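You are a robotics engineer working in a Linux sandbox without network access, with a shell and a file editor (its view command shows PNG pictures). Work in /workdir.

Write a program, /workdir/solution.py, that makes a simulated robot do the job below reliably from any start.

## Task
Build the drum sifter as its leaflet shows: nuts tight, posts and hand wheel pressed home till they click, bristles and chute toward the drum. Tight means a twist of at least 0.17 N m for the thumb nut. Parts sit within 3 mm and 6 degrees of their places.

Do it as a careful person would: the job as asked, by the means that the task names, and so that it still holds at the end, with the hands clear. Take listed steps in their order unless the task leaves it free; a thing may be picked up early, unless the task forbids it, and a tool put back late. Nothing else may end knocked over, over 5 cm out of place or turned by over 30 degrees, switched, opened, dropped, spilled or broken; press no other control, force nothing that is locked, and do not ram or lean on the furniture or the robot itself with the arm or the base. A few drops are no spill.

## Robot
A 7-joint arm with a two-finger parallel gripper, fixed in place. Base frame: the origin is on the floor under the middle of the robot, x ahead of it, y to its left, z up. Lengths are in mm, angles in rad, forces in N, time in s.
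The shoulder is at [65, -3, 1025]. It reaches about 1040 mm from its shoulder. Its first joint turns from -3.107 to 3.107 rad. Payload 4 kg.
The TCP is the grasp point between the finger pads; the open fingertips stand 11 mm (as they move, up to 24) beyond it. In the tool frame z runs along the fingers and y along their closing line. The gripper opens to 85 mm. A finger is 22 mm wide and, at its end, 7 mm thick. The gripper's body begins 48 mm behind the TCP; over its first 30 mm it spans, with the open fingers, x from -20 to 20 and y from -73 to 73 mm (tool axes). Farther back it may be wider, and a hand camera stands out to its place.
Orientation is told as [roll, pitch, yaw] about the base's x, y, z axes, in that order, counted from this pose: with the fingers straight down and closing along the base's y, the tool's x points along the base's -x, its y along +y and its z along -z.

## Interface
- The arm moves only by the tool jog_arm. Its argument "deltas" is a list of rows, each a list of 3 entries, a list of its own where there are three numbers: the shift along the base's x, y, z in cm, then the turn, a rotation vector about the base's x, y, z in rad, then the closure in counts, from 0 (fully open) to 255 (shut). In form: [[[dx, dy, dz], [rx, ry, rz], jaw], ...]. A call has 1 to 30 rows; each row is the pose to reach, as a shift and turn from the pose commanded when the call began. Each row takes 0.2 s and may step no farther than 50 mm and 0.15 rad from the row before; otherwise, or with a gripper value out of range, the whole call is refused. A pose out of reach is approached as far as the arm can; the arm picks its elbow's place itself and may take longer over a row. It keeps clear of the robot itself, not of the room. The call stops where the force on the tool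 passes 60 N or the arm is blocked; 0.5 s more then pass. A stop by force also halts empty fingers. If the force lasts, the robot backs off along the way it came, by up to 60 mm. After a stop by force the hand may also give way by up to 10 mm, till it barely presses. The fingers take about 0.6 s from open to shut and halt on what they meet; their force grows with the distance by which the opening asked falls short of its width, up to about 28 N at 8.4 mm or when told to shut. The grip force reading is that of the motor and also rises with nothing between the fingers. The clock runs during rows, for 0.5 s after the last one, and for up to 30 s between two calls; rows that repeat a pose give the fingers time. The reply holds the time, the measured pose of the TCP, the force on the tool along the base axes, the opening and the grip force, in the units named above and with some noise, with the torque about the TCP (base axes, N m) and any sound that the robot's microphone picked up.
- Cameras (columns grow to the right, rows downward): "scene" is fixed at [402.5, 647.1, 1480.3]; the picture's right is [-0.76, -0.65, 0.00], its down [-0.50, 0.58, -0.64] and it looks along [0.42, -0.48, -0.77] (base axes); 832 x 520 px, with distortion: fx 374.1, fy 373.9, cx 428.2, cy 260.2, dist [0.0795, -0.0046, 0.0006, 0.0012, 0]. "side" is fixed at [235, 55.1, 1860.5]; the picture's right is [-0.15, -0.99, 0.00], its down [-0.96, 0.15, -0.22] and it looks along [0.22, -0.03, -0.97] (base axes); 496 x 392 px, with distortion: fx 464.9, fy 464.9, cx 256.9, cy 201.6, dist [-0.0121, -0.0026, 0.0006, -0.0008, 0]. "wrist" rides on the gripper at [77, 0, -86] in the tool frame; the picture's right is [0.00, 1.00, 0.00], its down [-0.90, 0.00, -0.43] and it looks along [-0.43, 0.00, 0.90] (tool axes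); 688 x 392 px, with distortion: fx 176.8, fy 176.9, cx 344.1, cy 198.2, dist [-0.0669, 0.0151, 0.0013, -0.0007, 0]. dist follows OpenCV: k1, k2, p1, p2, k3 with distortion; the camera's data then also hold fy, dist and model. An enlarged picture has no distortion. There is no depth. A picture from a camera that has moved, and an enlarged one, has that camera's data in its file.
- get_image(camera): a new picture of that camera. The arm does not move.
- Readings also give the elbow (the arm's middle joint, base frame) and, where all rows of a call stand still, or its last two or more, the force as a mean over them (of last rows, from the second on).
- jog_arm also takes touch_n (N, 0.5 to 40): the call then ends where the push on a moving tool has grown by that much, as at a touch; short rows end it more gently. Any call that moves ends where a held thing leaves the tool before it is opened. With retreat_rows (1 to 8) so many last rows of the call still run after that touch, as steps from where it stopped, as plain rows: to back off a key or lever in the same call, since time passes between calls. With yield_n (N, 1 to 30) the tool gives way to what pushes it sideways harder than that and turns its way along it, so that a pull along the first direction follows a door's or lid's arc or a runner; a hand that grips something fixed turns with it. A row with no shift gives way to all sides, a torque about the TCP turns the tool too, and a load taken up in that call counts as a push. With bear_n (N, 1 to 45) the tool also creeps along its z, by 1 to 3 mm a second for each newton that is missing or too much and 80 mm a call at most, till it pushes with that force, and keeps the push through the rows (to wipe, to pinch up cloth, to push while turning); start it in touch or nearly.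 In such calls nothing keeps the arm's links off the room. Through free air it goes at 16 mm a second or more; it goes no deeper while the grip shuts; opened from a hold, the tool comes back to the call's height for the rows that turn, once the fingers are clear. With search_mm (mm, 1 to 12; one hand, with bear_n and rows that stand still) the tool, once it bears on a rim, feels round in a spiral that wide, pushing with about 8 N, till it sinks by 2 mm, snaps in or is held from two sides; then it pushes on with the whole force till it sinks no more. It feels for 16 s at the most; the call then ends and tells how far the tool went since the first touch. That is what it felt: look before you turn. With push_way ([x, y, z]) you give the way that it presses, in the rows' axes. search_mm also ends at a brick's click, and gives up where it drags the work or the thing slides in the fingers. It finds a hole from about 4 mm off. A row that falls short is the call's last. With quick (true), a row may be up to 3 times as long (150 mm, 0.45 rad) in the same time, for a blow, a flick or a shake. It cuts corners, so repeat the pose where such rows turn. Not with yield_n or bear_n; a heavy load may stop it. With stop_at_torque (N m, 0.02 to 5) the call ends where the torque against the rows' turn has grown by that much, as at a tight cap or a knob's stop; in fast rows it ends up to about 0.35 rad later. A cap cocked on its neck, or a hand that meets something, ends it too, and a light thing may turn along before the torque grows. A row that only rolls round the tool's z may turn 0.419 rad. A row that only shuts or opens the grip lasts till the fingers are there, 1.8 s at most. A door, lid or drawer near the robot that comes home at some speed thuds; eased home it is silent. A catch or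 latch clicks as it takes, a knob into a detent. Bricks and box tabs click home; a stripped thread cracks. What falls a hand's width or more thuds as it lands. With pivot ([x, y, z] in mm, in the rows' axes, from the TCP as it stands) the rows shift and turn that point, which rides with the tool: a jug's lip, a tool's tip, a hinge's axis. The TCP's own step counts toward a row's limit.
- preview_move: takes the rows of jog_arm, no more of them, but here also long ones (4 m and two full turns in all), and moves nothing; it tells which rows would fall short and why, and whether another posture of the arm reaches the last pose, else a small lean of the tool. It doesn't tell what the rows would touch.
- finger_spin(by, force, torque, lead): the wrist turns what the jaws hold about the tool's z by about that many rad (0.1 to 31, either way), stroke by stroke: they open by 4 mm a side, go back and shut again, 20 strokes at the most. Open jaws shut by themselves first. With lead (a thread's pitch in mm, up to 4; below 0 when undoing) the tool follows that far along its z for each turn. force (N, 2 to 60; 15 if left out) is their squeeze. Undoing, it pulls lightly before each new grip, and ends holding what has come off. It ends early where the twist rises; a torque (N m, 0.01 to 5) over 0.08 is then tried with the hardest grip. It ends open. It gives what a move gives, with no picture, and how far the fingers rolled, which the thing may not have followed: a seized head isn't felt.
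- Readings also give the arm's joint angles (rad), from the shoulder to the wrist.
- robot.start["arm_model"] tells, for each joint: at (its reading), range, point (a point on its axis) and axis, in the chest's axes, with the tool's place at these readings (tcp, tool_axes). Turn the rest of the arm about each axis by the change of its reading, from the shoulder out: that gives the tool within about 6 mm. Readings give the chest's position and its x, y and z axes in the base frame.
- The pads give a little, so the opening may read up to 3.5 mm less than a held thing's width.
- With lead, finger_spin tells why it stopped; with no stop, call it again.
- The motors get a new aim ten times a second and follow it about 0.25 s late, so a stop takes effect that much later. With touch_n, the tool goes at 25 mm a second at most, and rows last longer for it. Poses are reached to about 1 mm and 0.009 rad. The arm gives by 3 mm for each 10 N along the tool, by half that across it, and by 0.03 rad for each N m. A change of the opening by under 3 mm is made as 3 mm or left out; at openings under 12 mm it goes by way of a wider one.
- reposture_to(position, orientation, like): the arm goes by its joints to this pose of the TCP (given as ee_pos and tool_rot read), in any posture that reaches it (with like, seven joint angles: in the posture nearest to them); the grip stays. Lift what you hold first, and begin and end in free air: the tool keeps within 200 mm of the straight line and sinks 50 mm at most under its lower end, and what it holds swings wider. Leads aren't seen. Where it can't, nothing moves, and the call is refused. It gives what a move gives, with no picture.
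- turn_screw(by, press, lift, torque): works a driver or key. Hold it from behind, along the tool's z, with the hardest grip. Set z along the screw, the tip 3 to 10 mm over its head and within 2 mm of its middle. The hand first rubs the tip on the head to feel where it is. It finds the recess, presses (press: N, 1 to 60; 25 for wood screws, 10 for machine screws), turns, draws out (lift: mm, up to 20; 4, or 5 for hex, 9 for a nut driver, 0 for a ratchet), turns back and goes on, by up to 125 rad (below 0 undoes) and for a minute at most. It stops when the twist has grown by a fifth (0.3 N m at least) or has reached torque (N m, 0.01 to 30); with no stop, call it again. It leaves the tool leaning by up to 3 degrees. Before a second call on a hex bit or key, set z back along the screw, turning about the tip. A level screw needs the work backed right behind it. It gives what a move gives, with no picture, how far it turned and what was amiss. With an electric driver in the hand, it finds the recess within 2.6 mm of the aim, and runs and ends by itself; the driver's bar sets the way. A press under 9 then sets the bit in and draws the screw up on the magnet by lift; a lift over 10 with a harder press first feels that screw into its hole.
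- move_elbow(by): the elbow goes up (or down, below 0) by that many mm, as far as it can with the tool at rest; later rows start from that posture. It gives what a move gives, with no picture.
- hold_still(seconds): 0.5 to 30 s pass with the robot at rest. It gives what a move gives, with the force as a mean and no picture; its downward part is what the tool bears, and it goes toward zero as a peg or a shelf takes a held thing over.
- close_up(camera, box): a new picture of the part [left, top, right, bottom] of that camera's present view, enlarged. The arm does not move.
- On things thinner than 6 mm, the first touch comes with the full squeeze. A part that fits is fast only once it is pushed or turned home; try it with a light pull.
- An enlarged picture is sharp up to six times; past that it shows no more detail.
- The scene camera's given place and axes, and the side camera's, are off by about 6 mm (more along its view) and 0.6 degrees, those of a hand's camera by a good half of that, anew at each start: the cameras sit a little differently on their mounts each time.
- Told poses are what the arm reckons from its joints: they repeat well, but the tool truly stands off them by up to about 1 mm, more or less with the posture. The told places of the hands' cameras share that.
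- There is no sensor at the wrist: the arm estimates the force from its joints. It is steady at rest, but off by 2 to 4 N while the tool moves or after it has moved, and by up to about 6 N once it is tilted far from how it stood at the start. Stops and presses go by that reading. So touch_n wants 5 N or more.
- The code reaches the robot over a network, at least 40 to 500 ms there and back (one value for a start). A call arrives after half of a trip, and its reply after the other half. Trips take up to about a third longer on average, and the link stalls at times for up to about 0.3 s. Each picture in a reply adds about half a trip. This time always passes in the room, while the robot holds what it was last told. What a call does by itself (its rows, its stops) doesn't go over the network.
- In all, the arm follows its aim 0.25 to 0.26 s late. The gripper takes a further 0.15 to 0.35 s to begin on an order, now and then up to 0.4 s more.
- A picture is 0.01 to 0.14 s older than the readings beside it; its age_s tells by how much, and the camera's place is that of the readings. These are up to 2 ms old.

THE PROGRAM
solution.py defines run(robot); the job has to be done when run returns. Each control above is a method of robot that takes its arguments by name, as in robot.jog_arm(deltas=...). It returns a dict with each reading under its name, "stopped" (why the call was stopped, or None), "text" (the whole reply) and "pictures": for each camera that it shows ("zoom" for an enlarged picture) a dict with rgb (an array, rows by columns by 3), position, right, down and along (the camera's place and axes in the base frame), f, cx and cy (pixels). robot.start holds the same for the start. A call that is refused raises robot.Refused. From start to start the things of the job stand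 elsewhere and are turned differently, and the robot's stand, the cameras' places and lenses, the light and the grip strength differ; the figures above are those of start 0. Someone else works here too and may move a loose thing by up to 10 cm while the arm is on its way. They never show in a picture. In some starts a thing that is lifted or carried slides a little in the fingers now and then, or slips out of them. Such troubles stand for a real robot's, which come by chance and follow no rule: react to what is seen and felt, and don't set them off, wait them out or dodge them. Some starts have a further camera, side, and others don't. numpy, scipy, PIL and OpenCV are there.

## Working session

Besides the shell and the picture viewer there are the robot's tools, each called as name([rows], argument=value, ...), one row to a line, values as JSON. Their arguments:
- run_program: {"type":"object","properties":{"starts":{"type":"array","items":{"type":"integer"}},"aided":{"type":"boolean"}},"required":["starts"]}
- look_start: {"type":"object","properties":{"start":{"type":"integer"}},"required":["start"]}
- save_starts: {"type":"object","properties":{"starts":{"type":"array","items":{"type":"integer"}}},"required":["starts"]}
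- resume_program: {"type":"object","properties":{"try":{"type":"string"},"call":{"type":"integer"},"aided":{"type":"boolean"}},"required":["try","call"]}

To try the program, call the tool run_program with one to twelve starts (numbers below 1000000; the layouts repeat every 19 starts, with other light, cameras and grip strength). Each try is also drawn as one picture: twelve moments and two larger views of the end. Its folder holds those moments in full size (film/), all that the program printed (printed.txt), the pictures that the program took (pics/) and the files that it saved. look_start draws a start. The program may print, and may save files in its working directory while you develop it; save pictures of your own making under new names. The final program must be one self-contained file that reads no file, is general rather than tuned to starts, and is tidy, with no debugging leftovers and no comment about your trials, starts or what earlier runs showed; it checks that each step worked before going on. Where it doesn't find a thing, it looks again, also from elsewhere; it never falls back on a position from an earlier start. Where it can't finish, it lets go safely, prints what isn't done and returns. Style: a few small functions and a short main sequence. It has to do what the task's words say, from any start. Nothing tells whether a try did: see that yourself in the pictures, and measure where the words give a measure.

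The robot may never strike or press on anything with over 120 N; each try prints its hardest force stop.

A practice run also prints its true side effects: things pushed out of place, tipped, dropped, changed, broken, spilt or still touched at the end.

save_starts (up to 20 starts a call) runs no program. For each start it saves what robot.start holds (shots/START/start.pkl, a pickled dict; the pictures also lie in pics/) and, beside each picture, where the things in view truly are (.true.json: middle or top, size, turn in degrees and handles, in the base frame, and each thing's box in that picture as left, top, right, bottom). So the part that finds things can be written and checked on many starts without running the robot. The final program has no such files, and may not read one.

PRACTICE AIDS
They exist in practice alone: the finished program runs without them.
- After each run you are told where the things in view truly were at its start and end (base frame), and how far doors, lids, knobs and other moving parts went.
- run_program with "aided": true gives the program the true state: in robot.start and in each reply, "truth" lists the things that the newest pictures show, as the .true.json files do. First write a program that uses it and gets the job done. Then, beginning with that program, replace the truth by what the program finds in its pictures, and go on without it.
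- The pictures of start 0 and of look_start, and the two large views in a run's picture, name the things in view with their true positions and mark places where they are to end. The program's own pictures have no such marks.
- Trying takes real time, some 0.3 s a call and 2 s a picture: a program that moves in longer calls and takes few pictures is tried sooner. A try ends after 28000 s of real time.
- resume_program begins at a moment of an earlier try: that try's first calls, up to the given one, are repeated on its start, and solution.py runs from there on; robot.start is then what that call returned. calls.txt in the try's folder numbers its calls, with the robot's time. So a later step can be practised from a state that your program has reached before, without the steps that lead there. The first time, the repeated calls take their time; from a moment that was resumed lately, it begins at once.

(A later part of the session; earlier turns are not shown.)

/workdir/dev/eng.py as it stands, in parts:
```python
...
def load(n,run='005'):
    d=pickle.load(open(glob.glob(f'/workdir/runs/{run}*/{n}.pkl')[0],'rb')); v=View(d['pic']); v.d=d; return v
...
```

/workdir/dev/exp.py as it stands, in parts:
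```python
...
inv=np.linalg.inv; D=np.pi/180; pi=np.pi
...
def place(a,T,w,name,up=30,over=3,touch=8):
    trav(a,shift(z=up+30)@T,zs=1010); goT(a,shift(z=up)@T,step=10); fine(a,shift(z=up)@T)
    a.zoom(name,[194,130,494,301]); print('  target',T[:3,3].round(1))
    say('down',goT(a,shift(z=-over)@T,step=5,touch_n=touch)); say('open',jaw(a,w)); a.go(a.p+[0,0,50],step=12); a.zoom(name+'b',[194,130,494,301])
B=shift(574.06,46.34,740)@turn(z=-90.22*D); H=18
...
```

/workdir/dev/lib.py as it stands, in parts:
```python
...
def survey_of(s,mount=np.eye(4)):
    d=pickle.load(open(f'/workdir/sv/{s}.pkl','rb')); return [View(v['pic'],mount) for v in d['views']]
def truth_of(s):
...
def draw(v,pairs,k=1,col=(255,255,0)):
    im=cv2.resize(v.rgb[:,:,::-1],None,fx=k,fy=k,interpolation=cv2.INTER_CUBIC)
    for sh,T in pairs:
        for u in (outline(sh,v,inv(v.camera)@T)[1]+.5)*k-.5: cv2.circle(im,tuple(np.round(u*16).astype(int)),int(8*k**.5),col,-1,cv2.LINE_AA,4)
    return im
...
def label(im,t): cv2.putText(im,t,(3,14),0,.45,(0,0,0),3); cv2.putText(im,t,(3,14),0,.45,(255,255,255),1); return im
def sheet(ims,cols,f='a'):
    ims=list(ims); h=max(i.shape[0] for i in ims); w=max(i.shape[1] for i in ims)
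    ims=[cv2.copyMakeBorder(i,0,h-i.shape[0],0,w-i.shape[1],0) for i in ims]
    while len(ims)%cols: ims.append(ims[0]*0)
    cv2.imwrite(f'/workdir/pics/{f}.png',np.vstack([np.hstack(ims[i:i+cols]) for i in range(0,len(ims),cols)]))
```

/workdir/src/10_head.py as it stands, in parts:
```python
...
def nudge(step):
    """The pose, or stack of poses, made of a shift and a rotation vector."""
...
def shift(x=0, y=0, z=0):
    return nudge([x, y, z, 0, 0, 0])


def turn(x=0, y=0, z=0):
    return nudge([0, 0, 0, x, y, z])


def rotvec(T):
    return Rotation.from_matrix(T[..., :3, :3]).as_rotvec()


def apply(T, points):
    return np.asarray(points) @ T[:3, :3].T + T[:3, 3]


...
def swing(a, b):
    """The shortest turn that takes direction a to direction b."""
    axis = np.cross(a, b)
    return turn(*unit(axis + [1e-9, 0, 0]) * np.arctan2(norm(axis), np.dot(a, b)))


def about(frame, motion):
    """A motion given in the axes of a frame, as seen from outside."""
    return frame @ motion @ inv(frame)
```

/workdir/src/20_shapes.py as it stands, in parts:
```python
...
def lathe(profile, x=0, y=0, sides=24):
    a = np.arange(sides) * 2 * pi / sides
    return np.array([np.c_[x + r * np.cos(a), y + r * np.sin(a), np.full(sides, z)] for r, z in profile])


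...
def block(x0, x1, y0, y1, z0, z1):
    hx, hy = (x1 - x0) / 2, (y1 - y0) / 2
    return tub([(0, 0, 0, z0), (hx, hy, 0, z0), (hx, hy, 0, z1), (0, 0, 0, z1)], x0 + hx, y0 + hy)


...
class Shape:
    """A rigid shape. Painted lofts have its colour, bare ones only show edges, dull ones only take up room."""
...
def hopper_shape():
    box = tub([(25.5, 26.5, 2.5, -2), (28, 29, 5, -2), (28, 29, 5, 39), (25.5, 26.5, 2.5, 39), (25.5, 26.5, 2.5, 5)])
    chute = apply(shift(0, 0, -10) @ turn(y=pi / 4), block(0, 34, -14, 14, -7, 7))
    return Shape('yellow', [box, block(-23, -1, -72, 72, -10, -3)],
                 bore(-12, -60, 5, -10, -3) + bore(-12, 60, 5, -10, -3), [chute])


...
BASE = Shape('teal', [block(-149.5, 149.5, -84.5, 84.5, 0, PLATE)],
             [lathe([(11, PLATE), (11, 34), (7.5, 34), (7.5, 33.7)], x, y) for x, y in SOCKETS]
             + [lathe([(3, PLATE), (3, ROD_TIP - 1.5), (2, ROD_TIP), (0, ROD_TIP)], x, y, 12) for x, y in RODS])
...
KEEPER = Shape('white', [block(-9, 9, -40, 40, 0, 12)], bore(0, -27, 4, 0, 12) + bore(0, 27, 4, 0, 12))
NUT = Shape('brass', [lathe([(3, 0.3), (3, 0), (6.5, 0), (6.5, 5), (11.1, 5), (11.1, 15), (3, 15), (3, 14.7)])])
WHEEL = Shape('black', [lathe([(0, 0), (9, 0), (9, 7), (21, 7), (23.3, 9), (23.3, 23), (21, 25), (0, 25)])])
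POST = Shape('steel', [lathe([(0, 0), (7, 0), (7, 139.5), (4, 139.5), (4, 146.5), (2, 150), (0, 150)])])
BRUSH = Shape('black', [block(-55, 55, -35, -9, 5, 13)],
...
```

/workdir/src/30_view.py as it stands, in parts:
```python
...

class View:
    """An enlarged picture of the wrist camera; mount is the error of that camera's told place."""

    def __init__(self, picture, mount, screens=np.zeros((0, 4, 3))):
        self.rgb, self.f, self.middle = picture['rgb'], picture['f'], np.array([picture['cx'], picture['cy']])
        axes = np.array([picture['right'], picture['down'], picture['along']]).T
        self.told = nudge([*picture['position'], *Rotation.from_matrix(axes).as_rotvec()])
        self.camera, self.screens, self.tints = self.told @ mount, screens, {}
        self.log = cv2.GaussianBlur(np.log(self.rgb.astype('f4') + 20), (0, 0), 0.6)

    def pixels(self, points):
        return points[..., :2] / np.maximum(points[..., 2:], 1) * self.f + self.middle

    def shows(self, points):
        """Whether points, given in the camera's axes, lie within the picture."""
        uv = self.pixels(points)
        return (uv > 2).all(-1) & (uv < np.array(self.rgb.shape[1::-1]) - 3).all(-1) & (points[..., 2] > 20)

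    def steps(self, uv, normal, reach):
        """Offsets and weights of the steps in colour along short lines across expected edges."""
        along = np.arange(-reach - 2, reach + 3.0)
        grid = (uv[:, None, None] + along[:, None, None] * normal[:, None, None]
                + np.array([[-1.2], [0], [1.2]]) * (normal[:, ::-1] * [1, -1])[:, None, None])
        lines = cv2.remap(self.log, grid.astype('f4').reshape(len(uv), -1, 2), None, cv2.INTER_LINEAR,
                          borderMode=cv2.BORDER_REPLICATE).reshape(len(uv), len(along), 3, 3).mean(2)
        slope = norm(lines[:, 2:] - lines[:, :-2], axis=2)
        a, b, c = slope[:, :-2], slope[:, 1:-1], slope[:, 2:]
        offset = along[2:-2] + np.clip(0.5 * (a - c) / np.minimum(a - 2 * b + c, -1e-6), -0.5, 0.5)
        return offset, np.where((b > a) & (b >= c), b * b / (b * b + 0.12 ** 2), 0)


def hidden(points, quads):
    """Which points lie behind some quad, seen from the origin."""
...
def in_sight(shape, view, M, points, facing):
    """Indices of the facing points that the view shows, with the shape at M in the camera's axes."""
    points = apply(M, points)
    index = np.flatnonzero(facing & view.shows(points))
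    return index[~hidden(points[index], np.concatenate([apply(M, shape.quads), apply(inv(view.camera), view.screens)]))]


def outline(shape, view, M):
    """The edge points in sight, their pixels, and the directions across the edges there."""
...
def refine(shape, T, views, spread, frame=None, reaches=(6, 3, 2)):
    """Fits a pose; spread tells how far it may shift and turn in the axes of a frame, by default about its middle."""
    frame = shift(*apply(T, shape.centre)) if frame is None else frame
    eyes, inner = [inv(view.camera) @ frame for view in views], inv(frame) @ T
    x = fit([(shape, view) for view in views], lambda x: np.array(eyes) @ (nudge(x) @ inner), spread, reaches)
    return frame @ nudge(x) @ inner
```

View /workdir/pics/a.png

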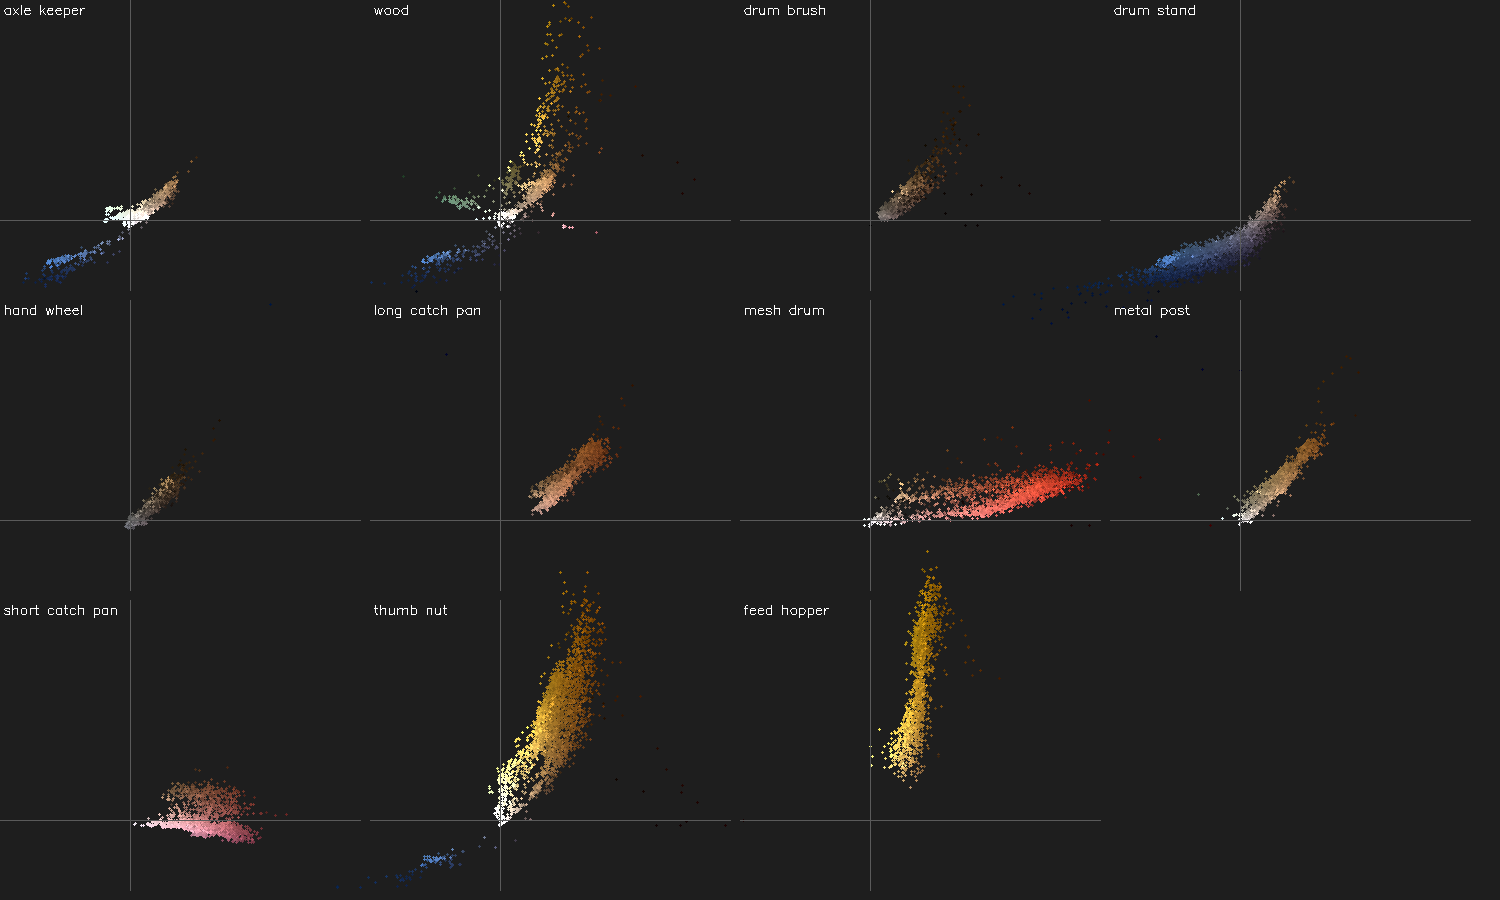

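```bash
cd /workdir/dev; cat > t3.py <<'E'
from lib import *
C=pickle.load(open('colors.pkl','rb'))
A=np.array([[1,-1,0],[0,1,-1],[1/3,1/3,1/3]]).T
for s in range(19):
    w=np.log(np.median(np.concatenate([c for k,c in C['wood'] if k==s]),0)+8)@A
    d=pickle.load(open(f'/workdir/sv/{s}.pkl','rb'))
    P=np.concatenate([np.log(v['pic']['rgb'][::6,::6].reshape(-1,3)+8.) for v in d['views']])@A
    m=np.median(P[P[:,2]>np.median(P[:,2])],0); m0=m
    for k in range(3): m=np.median(P[norm((P-m)*[1,1,.2],axis=1)<.1],0)
    per=[]
    for v in d['views'][3:17]:
        Q=np.log(v['pic']['rgb'][::6,::6].reshape(-1,3)+8.)@A; Q=Q[norm((Q-m)*[1,1,.1],axis=1)<.1]
        per.append(np.median(Q[:,2]) if len(Q)>300 else np.nan)
    print(s,w,m0-w,m-w,np.round(np.array(per)-m[2],1))
E
python3 t3.py
cat > t1.py <<'E'
from lib import *
ims=[]
for s in map(int,sys.argv[1:]):
    d=pickle.load(open(f'/workdir/sv/{s}.pkl','rb'))
    ims.append(label(d['start']['pictures']['scene']['rgb'][:,:,::-1].copy(),str(s)))
sheet(ims,2)
E
python3 t1.py 2 6 7 9
```

```text
0 [0.208 0.344 4.853] [-0.067 -0.045 -0.061] [-0.027 -0.051 -0.044] [ 0.1  0.1  0.1 -0.1 -0.  -0.   0.  -0.1 -0.1  0.  -0.1 -0.  -0.  -0. ]
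1 [0.22  0.283 4.99 ] [-0.048 -0.068  0.023] [-0.037 -0.057  0.016] [ 0.  -0.  -0.1 -0.1 -0.1  0.   0.1  0.1  0.   0.1  0.  -0.1 -0.1 -0. ]
2 [0.201 0.333 4.843] [-0.043 -0.043  0.015] [-0.032 -0.037  0.03 ] [-0.1  0.1 -0.   0.1  0.   0.  -0.4 -0.5 -0.5 -0.4 -0.  -0.   0.1  0. ]
3 [0.216 0.351 5.042] [-0.044 -0.05   0.004] [-0.03  -0.044  0.023] [-0.  -0.  -0.1 -0.1 -0.   0.   0.1  0.  -0.1  0.   0.   0.  -0.   0. ]
4 [0.214 0.333 5.029] [-0.055 -0.055  0.003] [-0.04  -0.047  0.02 ] [-0.  -0.1 -0.  -0.  -0.   0.   0.1 -0.1 -0.1  0.1  0.1  0.  -0.   0. ]
5 [0.217 0.306 5.076] [-0.036 -0.058  0.121] [-0.02  -0.038  0.099] [-0.1 -0.2 -0.  -0.1 -0.   0.1  0.1  0.1  0.   0.1  0.  -0.  -0.1 -0. ]
6 [0.357 0.37  5.01 ] [-0.027 -0.024  0.037] [-0.014 -0.01   0.022] [-0.1  0.  -0.  -0.1 -0.   0.   0.1  0.1  0.1  0.1 -0.1  0.   0.  -0. ]
7 [0.168 0.288 5.06 ] [-0.008 -0.037  0.012] [ 0.002 -0.022 -0.003] [-0.  -0.1  0.1 -0.2 -0.1  0.   0.   0.   0.   0.1  0.1 -0.1  0.   0. ]
8 [0.204 0.32  4.945] [-0.045 -0.043  0.012] [-0.027 -0.03  -0.009] [-0.  -0.  -0.  -0.1 -0.   0.   0.1  0.1 -0.1 -0.1 -0.   0.   0.   0. ]
9 [0.205 0.35  4.834] [-0.06  -0.044 -0.016] [-0.033 -0.031 -0.033] [ 0.1  0.   0.1 -0.2 -0.   0.1  0.  -0.1 -0.1 -0.1 -0.   0.  -0.   0.1]
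10 [0.145 0.233 5.124] [-0.018 -0.03   0.054] [-0.009 -0.024  0.08 ] [-0.  -0.  -0.1 -0.2 -0.2  0.1  0.1  0.  -0.   0.1  0.  -0.2 -0.1 -0. ]
11 [0.175 0.326 4.84 ] [-0.043 -0.06   0.082] [-0.028 -0.049  0.095] [ 0.  -0.2 -0.1 -0.1 -0.1 -0.   0.1  0.1  0.   0.1  0.1 -0.1 -0.  -0. ]
12 [0.192 0.326 4.973] [-0.041 -0.053  0.013] [-0.027 -0.041 -0.004] [-0.   0.  -0.1  0.   0.  -0.   0.  -0.1 -0.   0.   0.1  0.  -0.1  0. ]
13 [0.214 0.335 4.827] [-0.041 -0.031  0.01 ] [-0.015 -0.016  0.   ] [-0.   0.  -0.  -0.  -0.1 -0.   0.   0.1 -0.1  0.1 -0.1 -0.  -0.   0. ]
14 [0.245 0.342 5.046] [-0.046 -0.066  0.026] [-0.037 -0.06   0.022] [ 0.  -0.1 -0.1  0.  -0.   0.1 -0.  -0.   0.  -0.   0.   0.  -0.  -0. ]
15 [0.242 0.362 4.865] [-0.046 -0.045  0.03 ] [-0.032 -0.027  0.012] [-0.   0.   0.  -0.1 -0.   0.  -0.   0.  -0.   0.   0.1  0.1  0.  -0.1]
16 [0.267 0.309 4.806] [-0.066 -0.055  0.006] [-0.043 -0.055  0.075] [-0.1  0.   0.   0.1  0.1  0.  -0.5 -0.6 -0.4 -0.4  0.1  0.   0.1 -0. ]
17 [0.213 0.336 4.864] [-0.044 -0.041  0.059] [-0.027 -0.028  0.066] [-0.1 -0.1  0.  -0.  -0.1  0.1  0.   0.1 -0.   0.2  0.1 -0.1  0.  -0. ]
18 [0.186 0.35  4.75 ] [-0.028 -0.073  0.064] [-0.013 -0.066  0.091] [-0.1 -0.   0.1  0.1  0.  -0.  -0.4 -0.5 -0.5 -0.4 -0.   0.   0.1  0. ]
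```

View /workdir/pics/a.png

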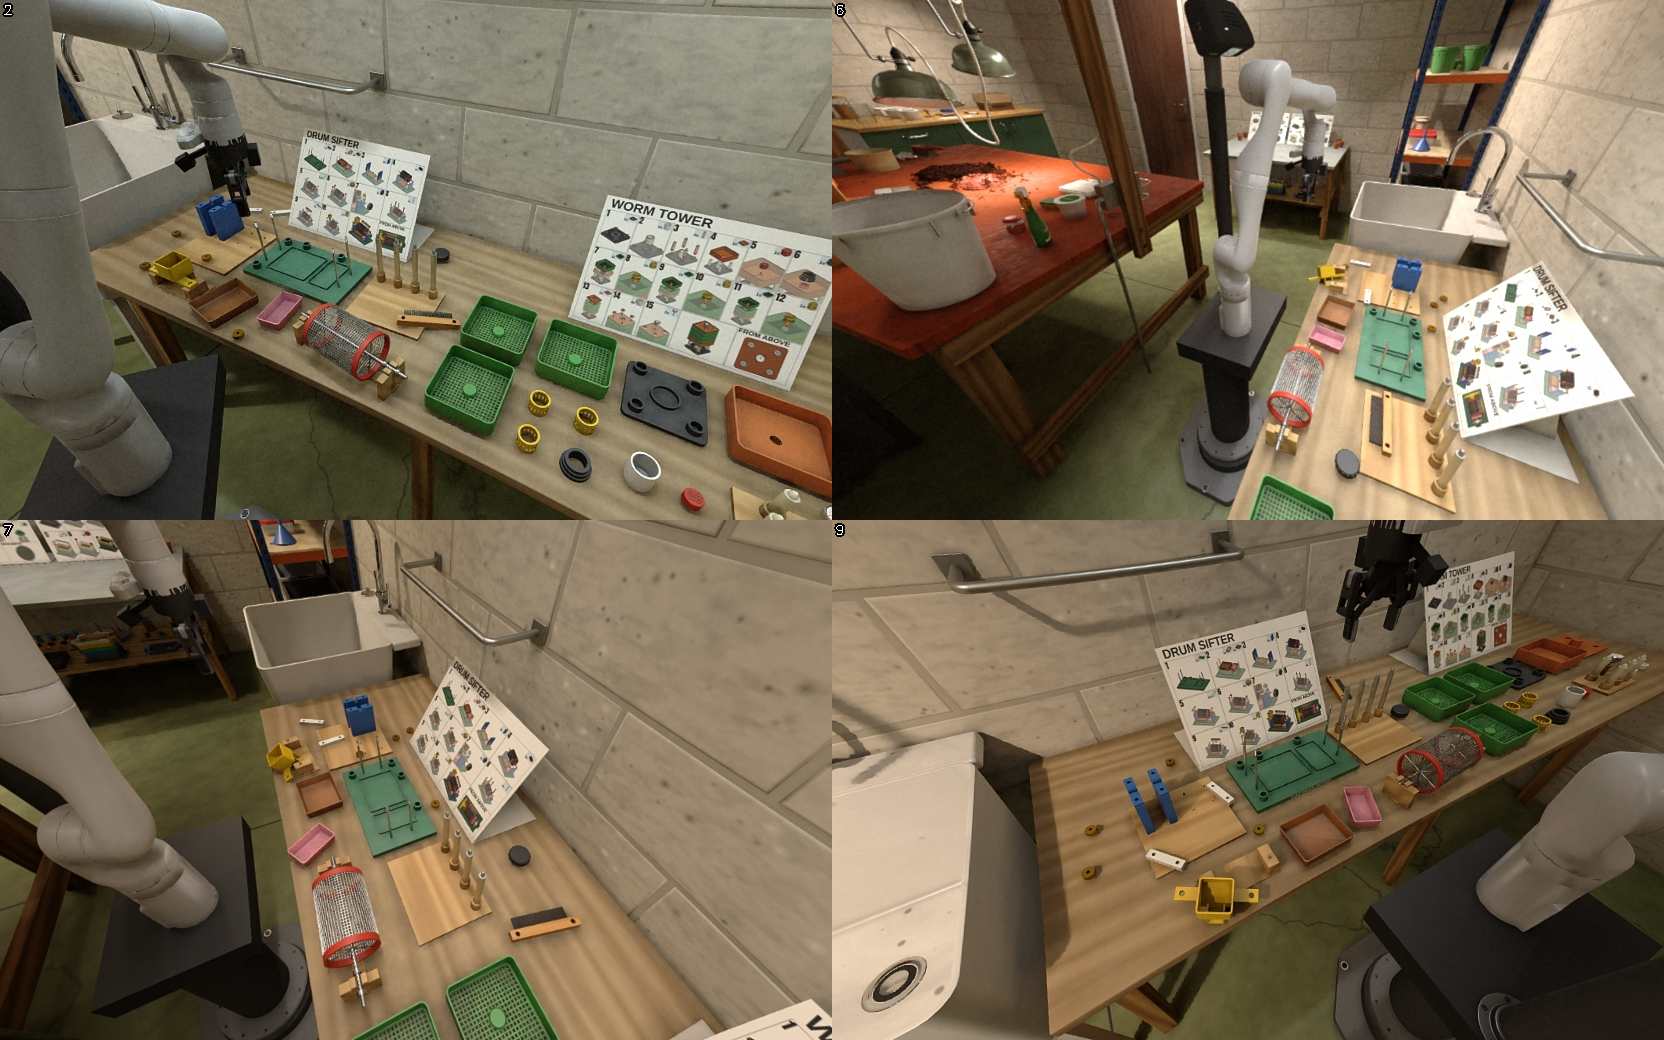

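```bash
cd /workdir; python3 - <<'E'
import re
p='src/30_view.py'; s=open(p).read()
old=s[s.index('class View:'):s.index('    def pixels(')]
new='''COLOURS = {  # by redness, yellowness and lightness, each counted from the table's wood
    'teal': lambda r, y, v: (r < -0.28) & (abs(y + 0.1) < 0.22),
    'blue': lambda r, y, v: (r < -0.1) & (y < -0.4),
    'pink': lambda r, y, v: (abs(r - 0.33) < 0.23) & (y < -0.13),
    'red': lambda r, y, v: (r > 0.42) & (y < 0.3),
    'brown': lambda r, y, v: (abs(r - 0.45 * y - 0.18) < 0.11) & (abs(y - 0.2) < 0.35),
    'yellow': lambda r, y, v: (r > -0.17) & (y - r > 0.3) & (y > 0.2),
    'white': lambda r, y, v: (abs(r + 0.2) < 0.16) & (abs(y + 0.23) < 0.14) & (v > 0),
    'black': lambda r, y, v: (abs(r + 0.13) < 0.15) & (abs(y + 0.2) < 0.16) & (v < -0.2),
    'steel': lambda r, y, v: (abs(r - 0.45 * y) < 0.12) & (abs(y) < 0.4),
    'wood': lambda r, y, v: (abs(r - 0.4 * y) < 0.07) & (abs(y - 0.11) < 0.2)}


def hues(rgb):
    return np.log(rgb.astype('f4') + 8) @ np.array([[1, -1, 0], [0, 1, -1], [1 / 3] * 3], 'f4').T


def wood_of(pictures):
    """The commonest light hue."""
    samples = np.concatenate([hues(picture['rgb'][::6, ::6]).reshape(-1, 3) for picture in pictures])
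    wood = np.median(samples[samples[:, 2] > np.median(samples[:, 2])], 0)
    for _ in range(3):
        wood = np.median(samples[norm((samples - wood) * [1, 1, 0.2], axis=1) < 0.1], 0)
    return wood


def blurred(image, blur):
    return cv2.GaussianBlur(image.astype('f4'), (0, 0), blur)


def sample(image, uv):
    return cv2.remap(image, uv.astype('f4'), None, cv2.INTER_LINEAR)


class View:
    """An enlarged picture of the wrist camera; mount is the error of that camera's told place."""

    def __init__(self, picture, mount, wood):
        self.f, self.middle = picture['f'], np.array([picture['cx'], picture['cy']])
        axes = np.array([picture['right'], picture['down'], picture['along']]).T
        self.told = nudge([*picture['position'], *Rotation.from_matrix(axes).as_rotvec()])
        self.camera, self.screens, self.maps = self.told @ mount, np.zeros((0, 4, 3)), {}
        self.rgb, self.hue = picture['rgb'], hues(blurred(picture['rgb'], 0.8)) - wood
        self.log = blurred(np.log(self.rgb + 20.0), 0.6)

    def mask(self, colour):
        return COLOURS[colour](*self.hue.transpose(2, 0, 1))

    @cached_property
    def ridges(self):
        """The thinned edges: their strength times the cosine and sine of twice their direction."""
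        dx, dy = (cv2.Sobel(self.log, -1, *order, scale=0.25) for order in ((1, 0), (0, 1)))
        thin = cv2.Canny((dx * 1000).astype('i2'), (dy * 1000).astype('i2'), 40, 60, L2gradient=True) > 0
        tensor = np.dstack([(dx * dx - dy * dy).sum(2), 2 * (dx * dy).sum(2)])
        return tensor * (thin / (norm(tensor, axis=2) + 0.12 ** 2))[..., None].astype('f4')

    def clues(self, colour, blur):
        """Blurred maps of the edges and of a colour."""
        if (colour, blur) not in self.maps:
            edges = blurred(self.ridges, blur) * blur * 2.5
            self.maps[colour, blur] = edges / np.maximum(norm(edges, axis=2, keepdims=True), 1), blurred(self.mask(colour), blur)
        return self.maps[colour, blur]

'''
s=s.replace(old,new); open(p,'w').write(s)
p='src/20_shapes.py'; s=open(p).read()
s=s.replace("Shape('brass'","Shape('yellow'"); open(p,'w').write(s)
p='dev/lib.py'; s=open(p).read()
s=s.replace("return [View(v['pic'],mount) for v in d['views']]","P=[v['pic'] for v in d['views']]; w=wood_of(P); return [View(p,mount,w) for p in P]"); open(p,'w').write(s)
E
cd dev; cat > t4.py <<'E'
from lib import *
col={'wood':(60,60,60),'teal':(150,160,0),'blue':(255,60,0),'pink':(200,150,255),'red':(0,0,255),'brown':(20,90,160),'yellow':(0,230,255),'white':(255,255,255),'black':(160,0,160)}
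ims=[]
for s,k in [(0,4),(0,7),(6,5),(6,15),(16,3),(9,8)]:
    v=survey_of(s)[k]; m=np.zeros(v.rgb.shape,np.uint8)
    for c in col: m[v.mask(c)]=col[c]
    e=(norm(v.ridges,axis=2)*255).astype('u1')
    ims+=[cv2.resize(i,None,fx=.8,fy=.8,interpolation=cv2.INTER_AREA) for i in (v.rgb[:,:,::-1],m,np.dstack([e]*3))]
sheet(ims,3)
E
python3 t4.py
```

```text
(no output)
```

View /workdir/pics/a.png

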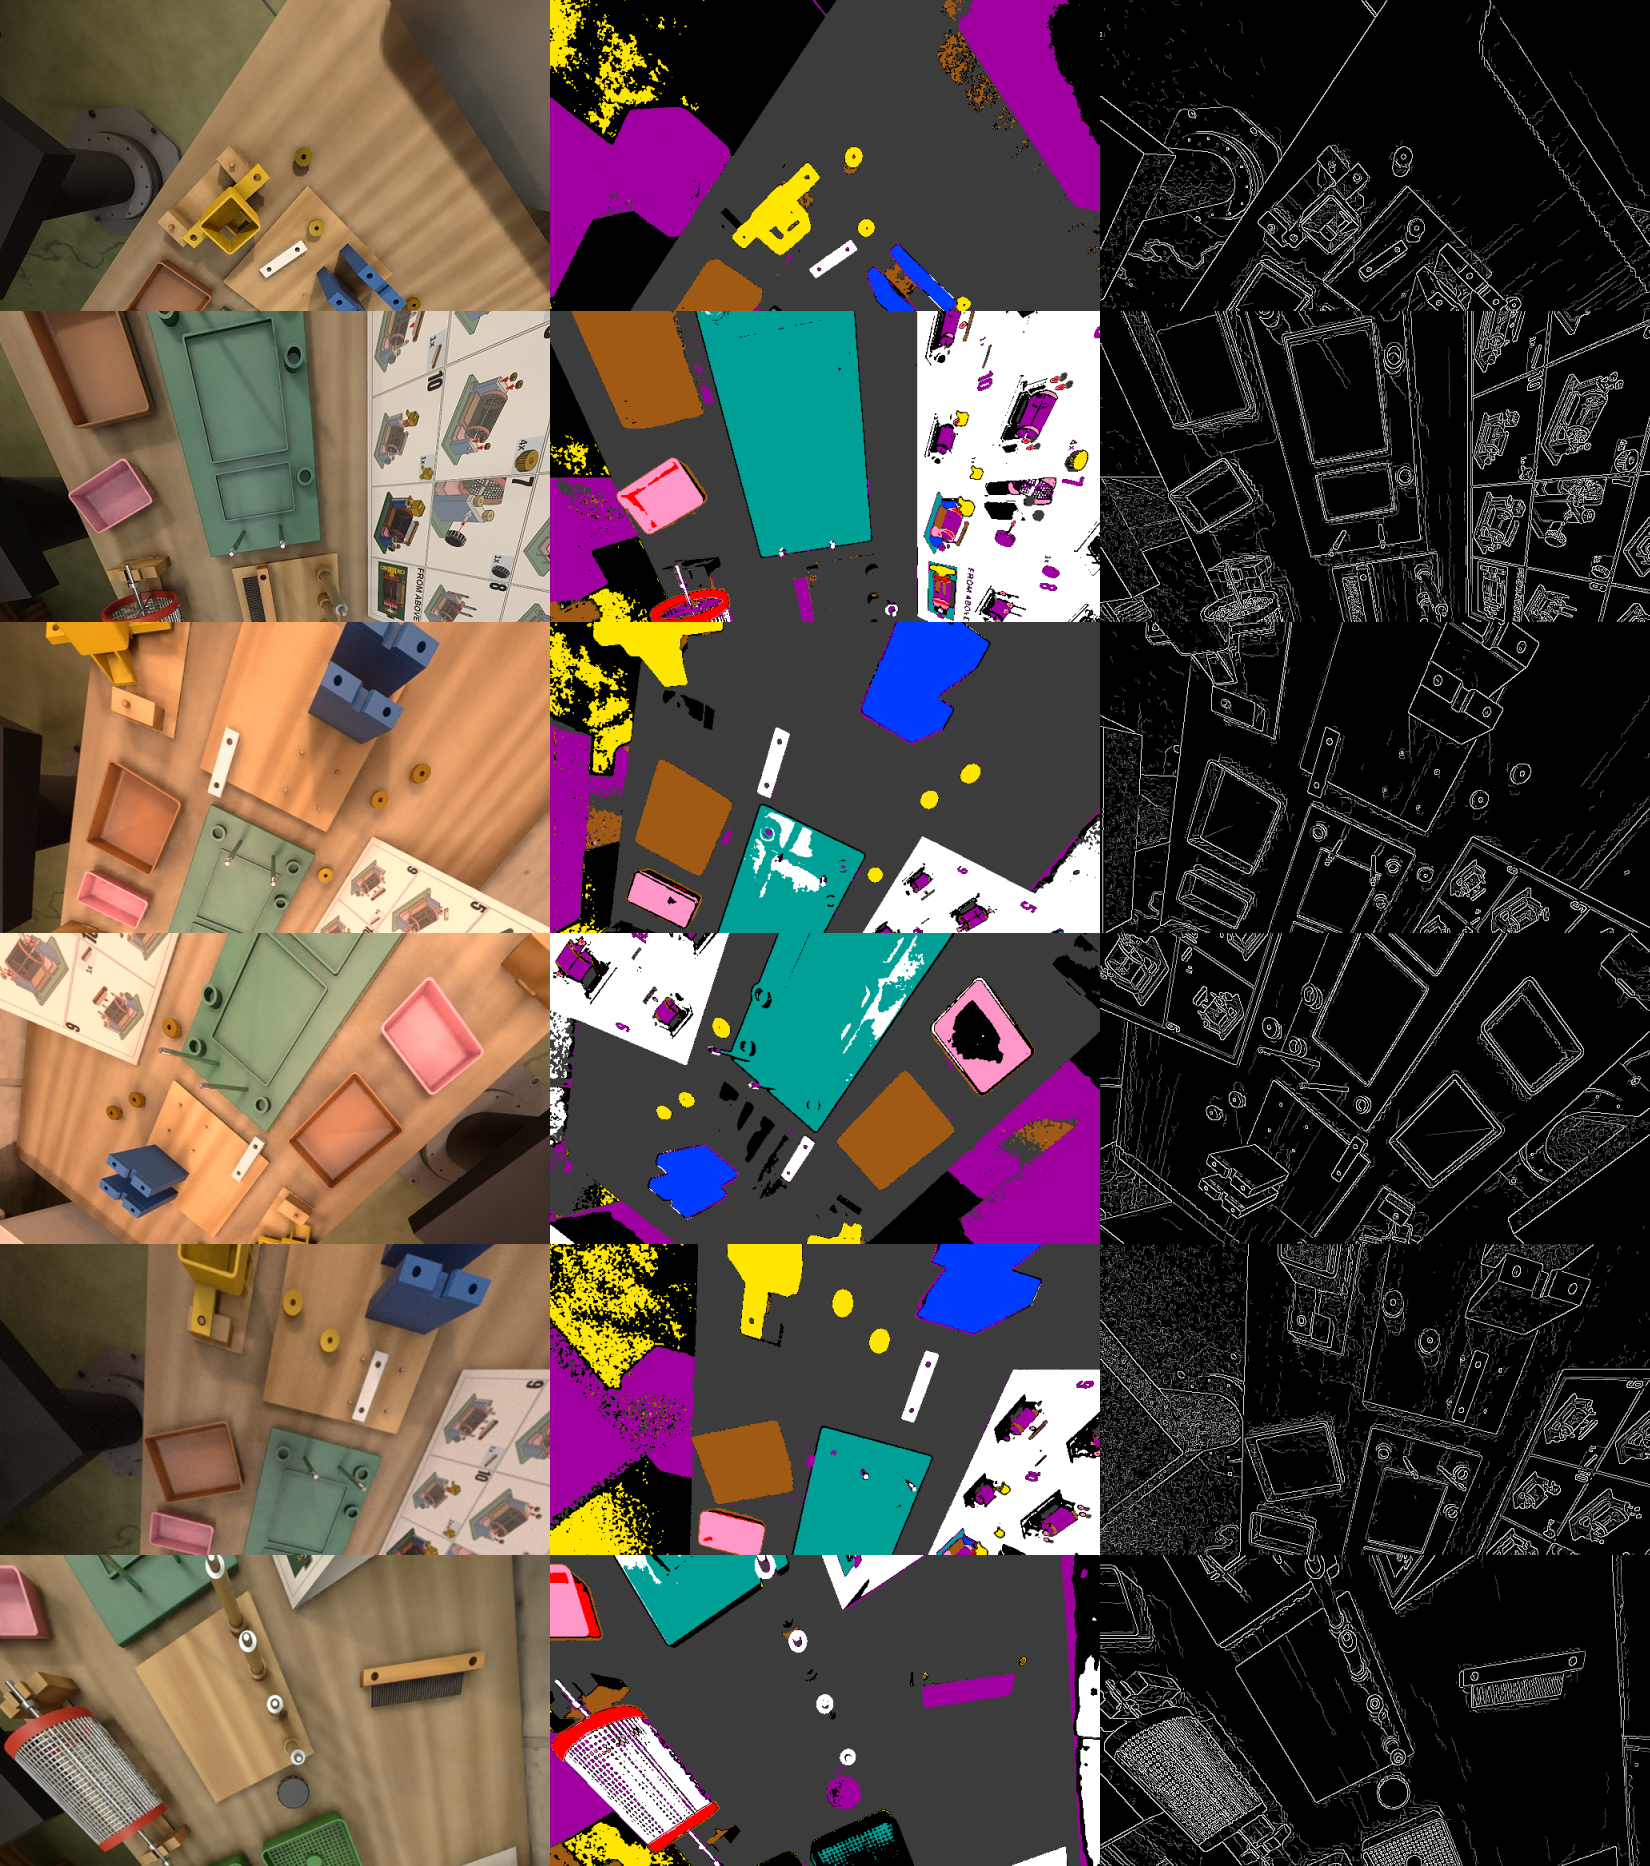

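```bash
cd /workdir; python3 - <<'E'
p='src/30_view.py'; s=open(p).read()
s=s.replace("(abs(r - 0.33) < 0.23) & (y < -0.13)","(abs(r - 0.28) < 0.28) & (y < -0.13) & (r - y > 0.28)")
s=s.replace("(r > -0.17) & (y - r > 0.3) & (y > 0.2)","(r > -0.17) & (y - r > 0.3) & (y + 0.25 * v > 0.2)")
s=s.replace("(abs(y + 0.2) < 0.16) & (v < -0.2)","(abs(y + 0.2) < 0.16) & (v < 0.1)")
s=s.replace("'steel': lambda r, y, v: (abs(r - 0.45 * y) < 0.12) & (abs(y) < 0.4)","'grey': lambda r, y, v: (abs(r + 0.17) < 0.15) & (abs(y + 0.22) < 0.16) & (v > -0.8)")
open(p,'w').write(s)
p='src/20_shapes.py'; s=open(p).read()
s=s.replace("POST = Shape('steel', [lathe([(0, 0), (7, 0), (7, 139.5), (4, 139.5), (4, 146.5), (2, 150), (0, 150)])])",
"POST = Shape('grey', [lathe([(7, 139), (7, 139.5), (4, 139.5), (4, 146.5), (2, 150), (0, 150)])],\n             [lathe([(0, 0), (7, 0), (7, 139)])])")
s+="LEAFLET = Shape('white', [apply(turn(x=-0.35), block(-165, 165, 0, 1, 0, 310))])\n"
open(p,'w').write(s)
E
cat > src/40_find.py <<'E'


# ---------------------------------------------------------------- finding shapes

RESTS = np.array([turn(), turn(x=pi), turn(x=pi / 2), turn(x=-pi / 2), turn(y=pi / 2), turn(y=-pi / 2)])


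def middles(shape, poses):
    return poses[..., :3, :3] @ shape.centre + poses[..., :3, 3]


def lowest(shape, poses):
    return (poses[..., 2, :3] @ shape.corners.T).min(-1) + poses[..., 2, 3]


def guesses(shape, view, levels):
    """Poses at rest on one of the levels that put a painted point on a pixel of the shape's colour."""
    uv = RANDOM.permutation(np.argwhere(view.mask(shape.colour))[:, ::-1])[:12000]
    n, eye = len(uv), view.camera[:3, 3]
    angles = RANDOM.normal(size=(n, 3)) * [0.3, 0.3, 0] * (RANDOM.random((n, 1)) < 0.2)
    T = nudge(np.c_[np.zeros((n, 3)), angles]) @ nudge(np.c_[np.zeros((n, 5)), RANDOM.uniform(-pi, pi, n)])
    T = T @ RESTS[RANDOM.choice(6, n, p=[0.5] + [0.1] * 5)]
    T[:, 2, 3] = RANDOM.choice(levels, n) - lowest(shape, T)
    points = np.einsum('nij,nj->ni', T[:, :3, :3], RANDOM.choice(shape.paint, n)) + T[:, :3, 3]
    rays = np.c_[(uv - view.middle) / view.f, np.ones(n)] @ view.camera[:3, :3].T
    points -= eye + rays * ((points[:, 2] - eye[2]) / np.minimum(rays[:, 2], -0.1))[:, None]
    T[:, :2, 3] = -points[:, :2]
    return T[~hidden(apply(inv(view.camera), middles(shape, T)), view.screens)]


def rate(shape, poses, views, blur):
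    """How well each of many poses agrees with the pictures' colours and edges, heedless of what hides what."""
    total, few = np.zeros(len(poses)), shape.few
    points = np.concatenate([shape.paint, shape.edge[few], shape.edge[few] + shape.tangent[few]])
    points = np.c_[points, np.ones(len(points))].T.astype('f4')
    cuts = [len(shape.paint), len(shape.paint) + len(few)]
    for view in views:
        M = inv(view.camera) @ poses
        near = np.flatnonzero(view.shows(middles(shape, M), shape.radius))
        if not len(near):
            continue
        M = M[near].astype('f4')
        eye = -np.einsum('nji,nj->ni', M[:, :3, :3], M[:, :3, 3])
        paint_uv, uv, ahead = np.split(view.pixels((M[:, :3] @ points).transpose(0, 2, 1)), cuts, 1)
        a, b, facing = (eye @ n.T > (n * p).sum(1) for n, p in [(shape.normals[few, 0], shape.edge[few]),
                        (shape.normals[few, 1], shape.edge[few]), (shape.paint_normal, shape.paint)])
        drawn = np.where(shape.sharp[few], a | b, a != b)
        edges, tint = view.clues(shape.colour, blur)
        dx, dy = (ahead - uv).transpose(2, 0, 1)
        cos2, sin2 = sample(edges, uv).transpose(2, 0, 1)
        match = np.maximum((cos2 * (dy * dy - dx * dx) - 2 * sin2 * dx * dy) / (dx * dx + dy * dy + 1e-6), -0.2)
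        total[near] += ((match * drawn).sum(1) / (drawn.sum(1) + 3) + 0.1) * (
            (sample(tint, paint_uv) * facing).sum(1) / (facing.sum(1) + 1))
    return total


def distinct(shape, poses, scores, count, gap, twist=9):
    """The best poses, no two of them alike."""
    order, kept = np.argsort(-scores), []
    while len(order) and len(kept) < count:
        kept.append(poses[order[0]])
        order = order[(norm(middles(shape, poses[order]) - middles(shape, kept[-1]), axis=1) > gap)
                      | (norm(poses[order, 2, :3] - kept[-1][2, :3], axis=1) > twist)]
    return np.array(kept)


def climb(shape, poses, views, floor):
    """Shakes the poses, ever less, and keeps what rates better."""
    for size in np.geomspace(1, 0.1, 14) * (3 + shape.radius / 6):
        steps = RANDOM.normal(size=(len(poses), 24, 6)) * size * np.repeat([1, 1.5 / shape.radius], 3)
        steps *= RANDOM.random(steps.shape) < [0.6, 0.6, 0.3, 0.3, 0.3, 0.6]
        steps[:, 0] = 0
        motions, centres = nudge(steps), middles(shape, poses)[:, None]
        motions[..., :3, 3] += centres - (motions[..., :3, :3] @ centres[..., None])[..., 0]
        trials = motions @ poses[:, None]
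        trials[..., 2, 3] += np.maximum(floor - lowest(shape, trials), 0)
        scores = rate(shape, trials.reshape(-1, 4, 4), views, 3 if size > 2.5 else 1.5).reshape(len(poses), -1)
        poses = trials[np.arange(len(poses)), scores.argmax(1)]
    return poses, scores.max(1)


def support(shape, T, views):
    """From 0 to 1: how far the pictures bear out the edges and the colour that they ought to show."""
    scores, weights = [], []
    for view in views:
        M = inv(view.camera) @ T
        points, uv, normal = outline(shape, view, M)
        facing = ((inv(M)[:3, 3] - shape.paint) * shape.paint_normal).sum(1) > 0
        paint = view.pixels(apply(M, shape.paint[in_sight(shape, view, M, shape.paint, facing)]))
        if len(points) > 5 and len(paint):
            offset, weight = view.steps(uv, normal, 3)
            match = (weight * np.exp(-0.5 * (offset / (0.5 + 0.4 * view.f / norm(middles(shape, M)))) ** 2)).max(1)
            scores.append(match.mean() * min(0.2 + sample(view.clues(shape.colour, 1.5)[1], paint[None]).mean(), 1))
            weights.append(len(points) / shape.sharp.sum())
    return np.dot(scores, weights) / (sum(weights) + 0.1)


def settle(shape, T, views):
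    """The fitted pose and its support; the shape is taken to rest on a face unless the pictures say otherwise."""
    free = refine(shape, T, views, [4, 4, 4] + [4 / shape.radius] * 3)
    axes = np.concatenate([free[:3, :3].T, -free[:3, :3].T])
    level = about(shift(*middles(shape, free)), swing(axes[axes[:, 2].argmax()], UP)) @ free
    level = refine(shape, level, views, [2, 2, 2, 0, 0, 2 / shape.radius], reaches=(4, 2))
    return max((level, support(shape, level, views)), (free, 0.95 * support(shape, free, views)), key=lambda f: f[1])


def find(shape, views, levels, allowed, count=1):
    """Up to count fitted poses with their supports, the best first; allowed tells where the middle may lie."""
    poses = np.concatenate([guesses(shape, view, levels) for view in views])
    poses = RANDOM.permutation(poses[allowed(middles(shape, poses))])[:20000]
    if not len(poses):
        return []
    gap = min(shape.radius, 30)
    poses = distinct(shape, poses, rate(shape, poses, views, 3), 30 + 10 * count, gap / 2, 0.5)
    poses = distinct(shape, *climb(shape, poses, views, min(levels) - 2), 2 + 3 * count, gap / 2, 0.5)
    poses, scores = map(np.array, zip(*[settle(shape, T, showing(shape, T, views)) for T in poses]))
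    return [(T, scores[(poses == T).all((1, 2))][0]) for T in distinct(shape, poses, scores, count + 1, gap)]


def showing(shape, T, views):
    return [view for view in views if view.shows(middles(shape, inv(view.camera) @ T), shape.radius / 2)]
E
python3 - <<'E'
p='/workdir/src/30_view.py'; s=open(p).read()
old=s[s.index('    def pixels('):s.index('    def steps(')]
new='''    def pixels(self, points):
        return points[..., :2] * (self.f / np.maximum(points[..., 2:], 1)) + self.middle

    def shows(self, points, radius=0):
        """Whether points, given in the camera's axes, lie within a radius of what the picture shows."""
        half = np.array(self.rgb.shape[1::-1]) / 2
        beyond = (abs(self.pixels(points) - half) - half + 3).max(-1)
        return (beyond * points[..., 2] < radius * self.f) & (points[..., 2] > 20)

'''
s=s.replace(old,new)
s=s.replace("self.f, self.middle = picture['f'], np.array([picture['cx'], picture['cy']])","self.f, self.middle = float(picture['f']), np.array([picture['cx'], picture['cy']], 'f4')")
s=s.replace("np.concatenate([apply(M, shape.quads), apply(inv(view.camera), view.screens)])","np.concatenate([apply(M, shape.quads), view.screens])")
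open(p,'w').write(s)
E
cd dev; cat > t5.py <<'E'
from lib import *
ims=[]
for s in map(int,sys.argv[1:]):
    V=survey_of(s); t=time.time()
    F=find(BASE,V,np.arange(700,781,10),lambda p:np.ones(len(p),bool)); B=F[0][0]
    print(s,round(time.time()-t,1),[(T[:3,3].round(1).tolist(),np.degrees(rotvec(T)).round(1).tolist(),round(sc,2)) for T,sc in F])
    t=time.time()
    F=find(LEAFLET,V,[B[2,3]],lambda p:norm(p-B[:3,3],axis=1)<500)
    print('   ',round(time.time()-t,1),[((inv(B)@T)[:3,3].round(1).tolist(),np.degrees(rotvec(inv(B)@T)).round(1).tolist(),round(sc,2)) for T,sc in F])
    for k in (5,6,14,15): ims.append(cv2.resize(draw(V[k],[(BASE,B),(LEAFLET,F[0][0])],1,(0,0,255)),None,fx=.62,fy=.62,interpolation=cv2.INTER_AREA))
sheet(ims,4)
E
python3 t5.py 0 1 6
```

```text
Traceback (most recent call last):
  File "/workdir/dev/t5.py", line 5, in <module>
    F=find(BASE,V,np.arange(700,781,10),lambda p:np.ones(len(p),bool)); B=F[0][0]
  File "/workdir/src/40_find.py", line 115, in find
    poses = distinct(shape, *climb(shape, poses, views, min(levels) - 2), 2 + 3 * count, gap / 2, 0.5)
                             ~~~~~^^^^^^^^^^^^^^^^^^^^^^^^^^^^^^^^^^^^^^
  File "/workdir/src/40_find.py", line 73, in climb
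    motions, centres = nudge(steps), middles(shape, poses)[:, None]
                       ~~~~~^^^^^^^
  File "/workdir/src/10_head.py", line 21, in nudge
    T[..., :3, :3] = Rotation.from_rotvec(step[..., 3:]).as_matrix()
                     ~~~~~~~~~~~~~~~~~~~~^^^^^^^^^^^^^^^
  File "scipy/spatial/transform/_rotation.pyx", line 1280, in scipy.spatial.transform._rotation.Rotation.from_rotvec
ValueError: Expected `rot_vec` to have shape (3,) or (N, 3), got (40, 24, 3)
```

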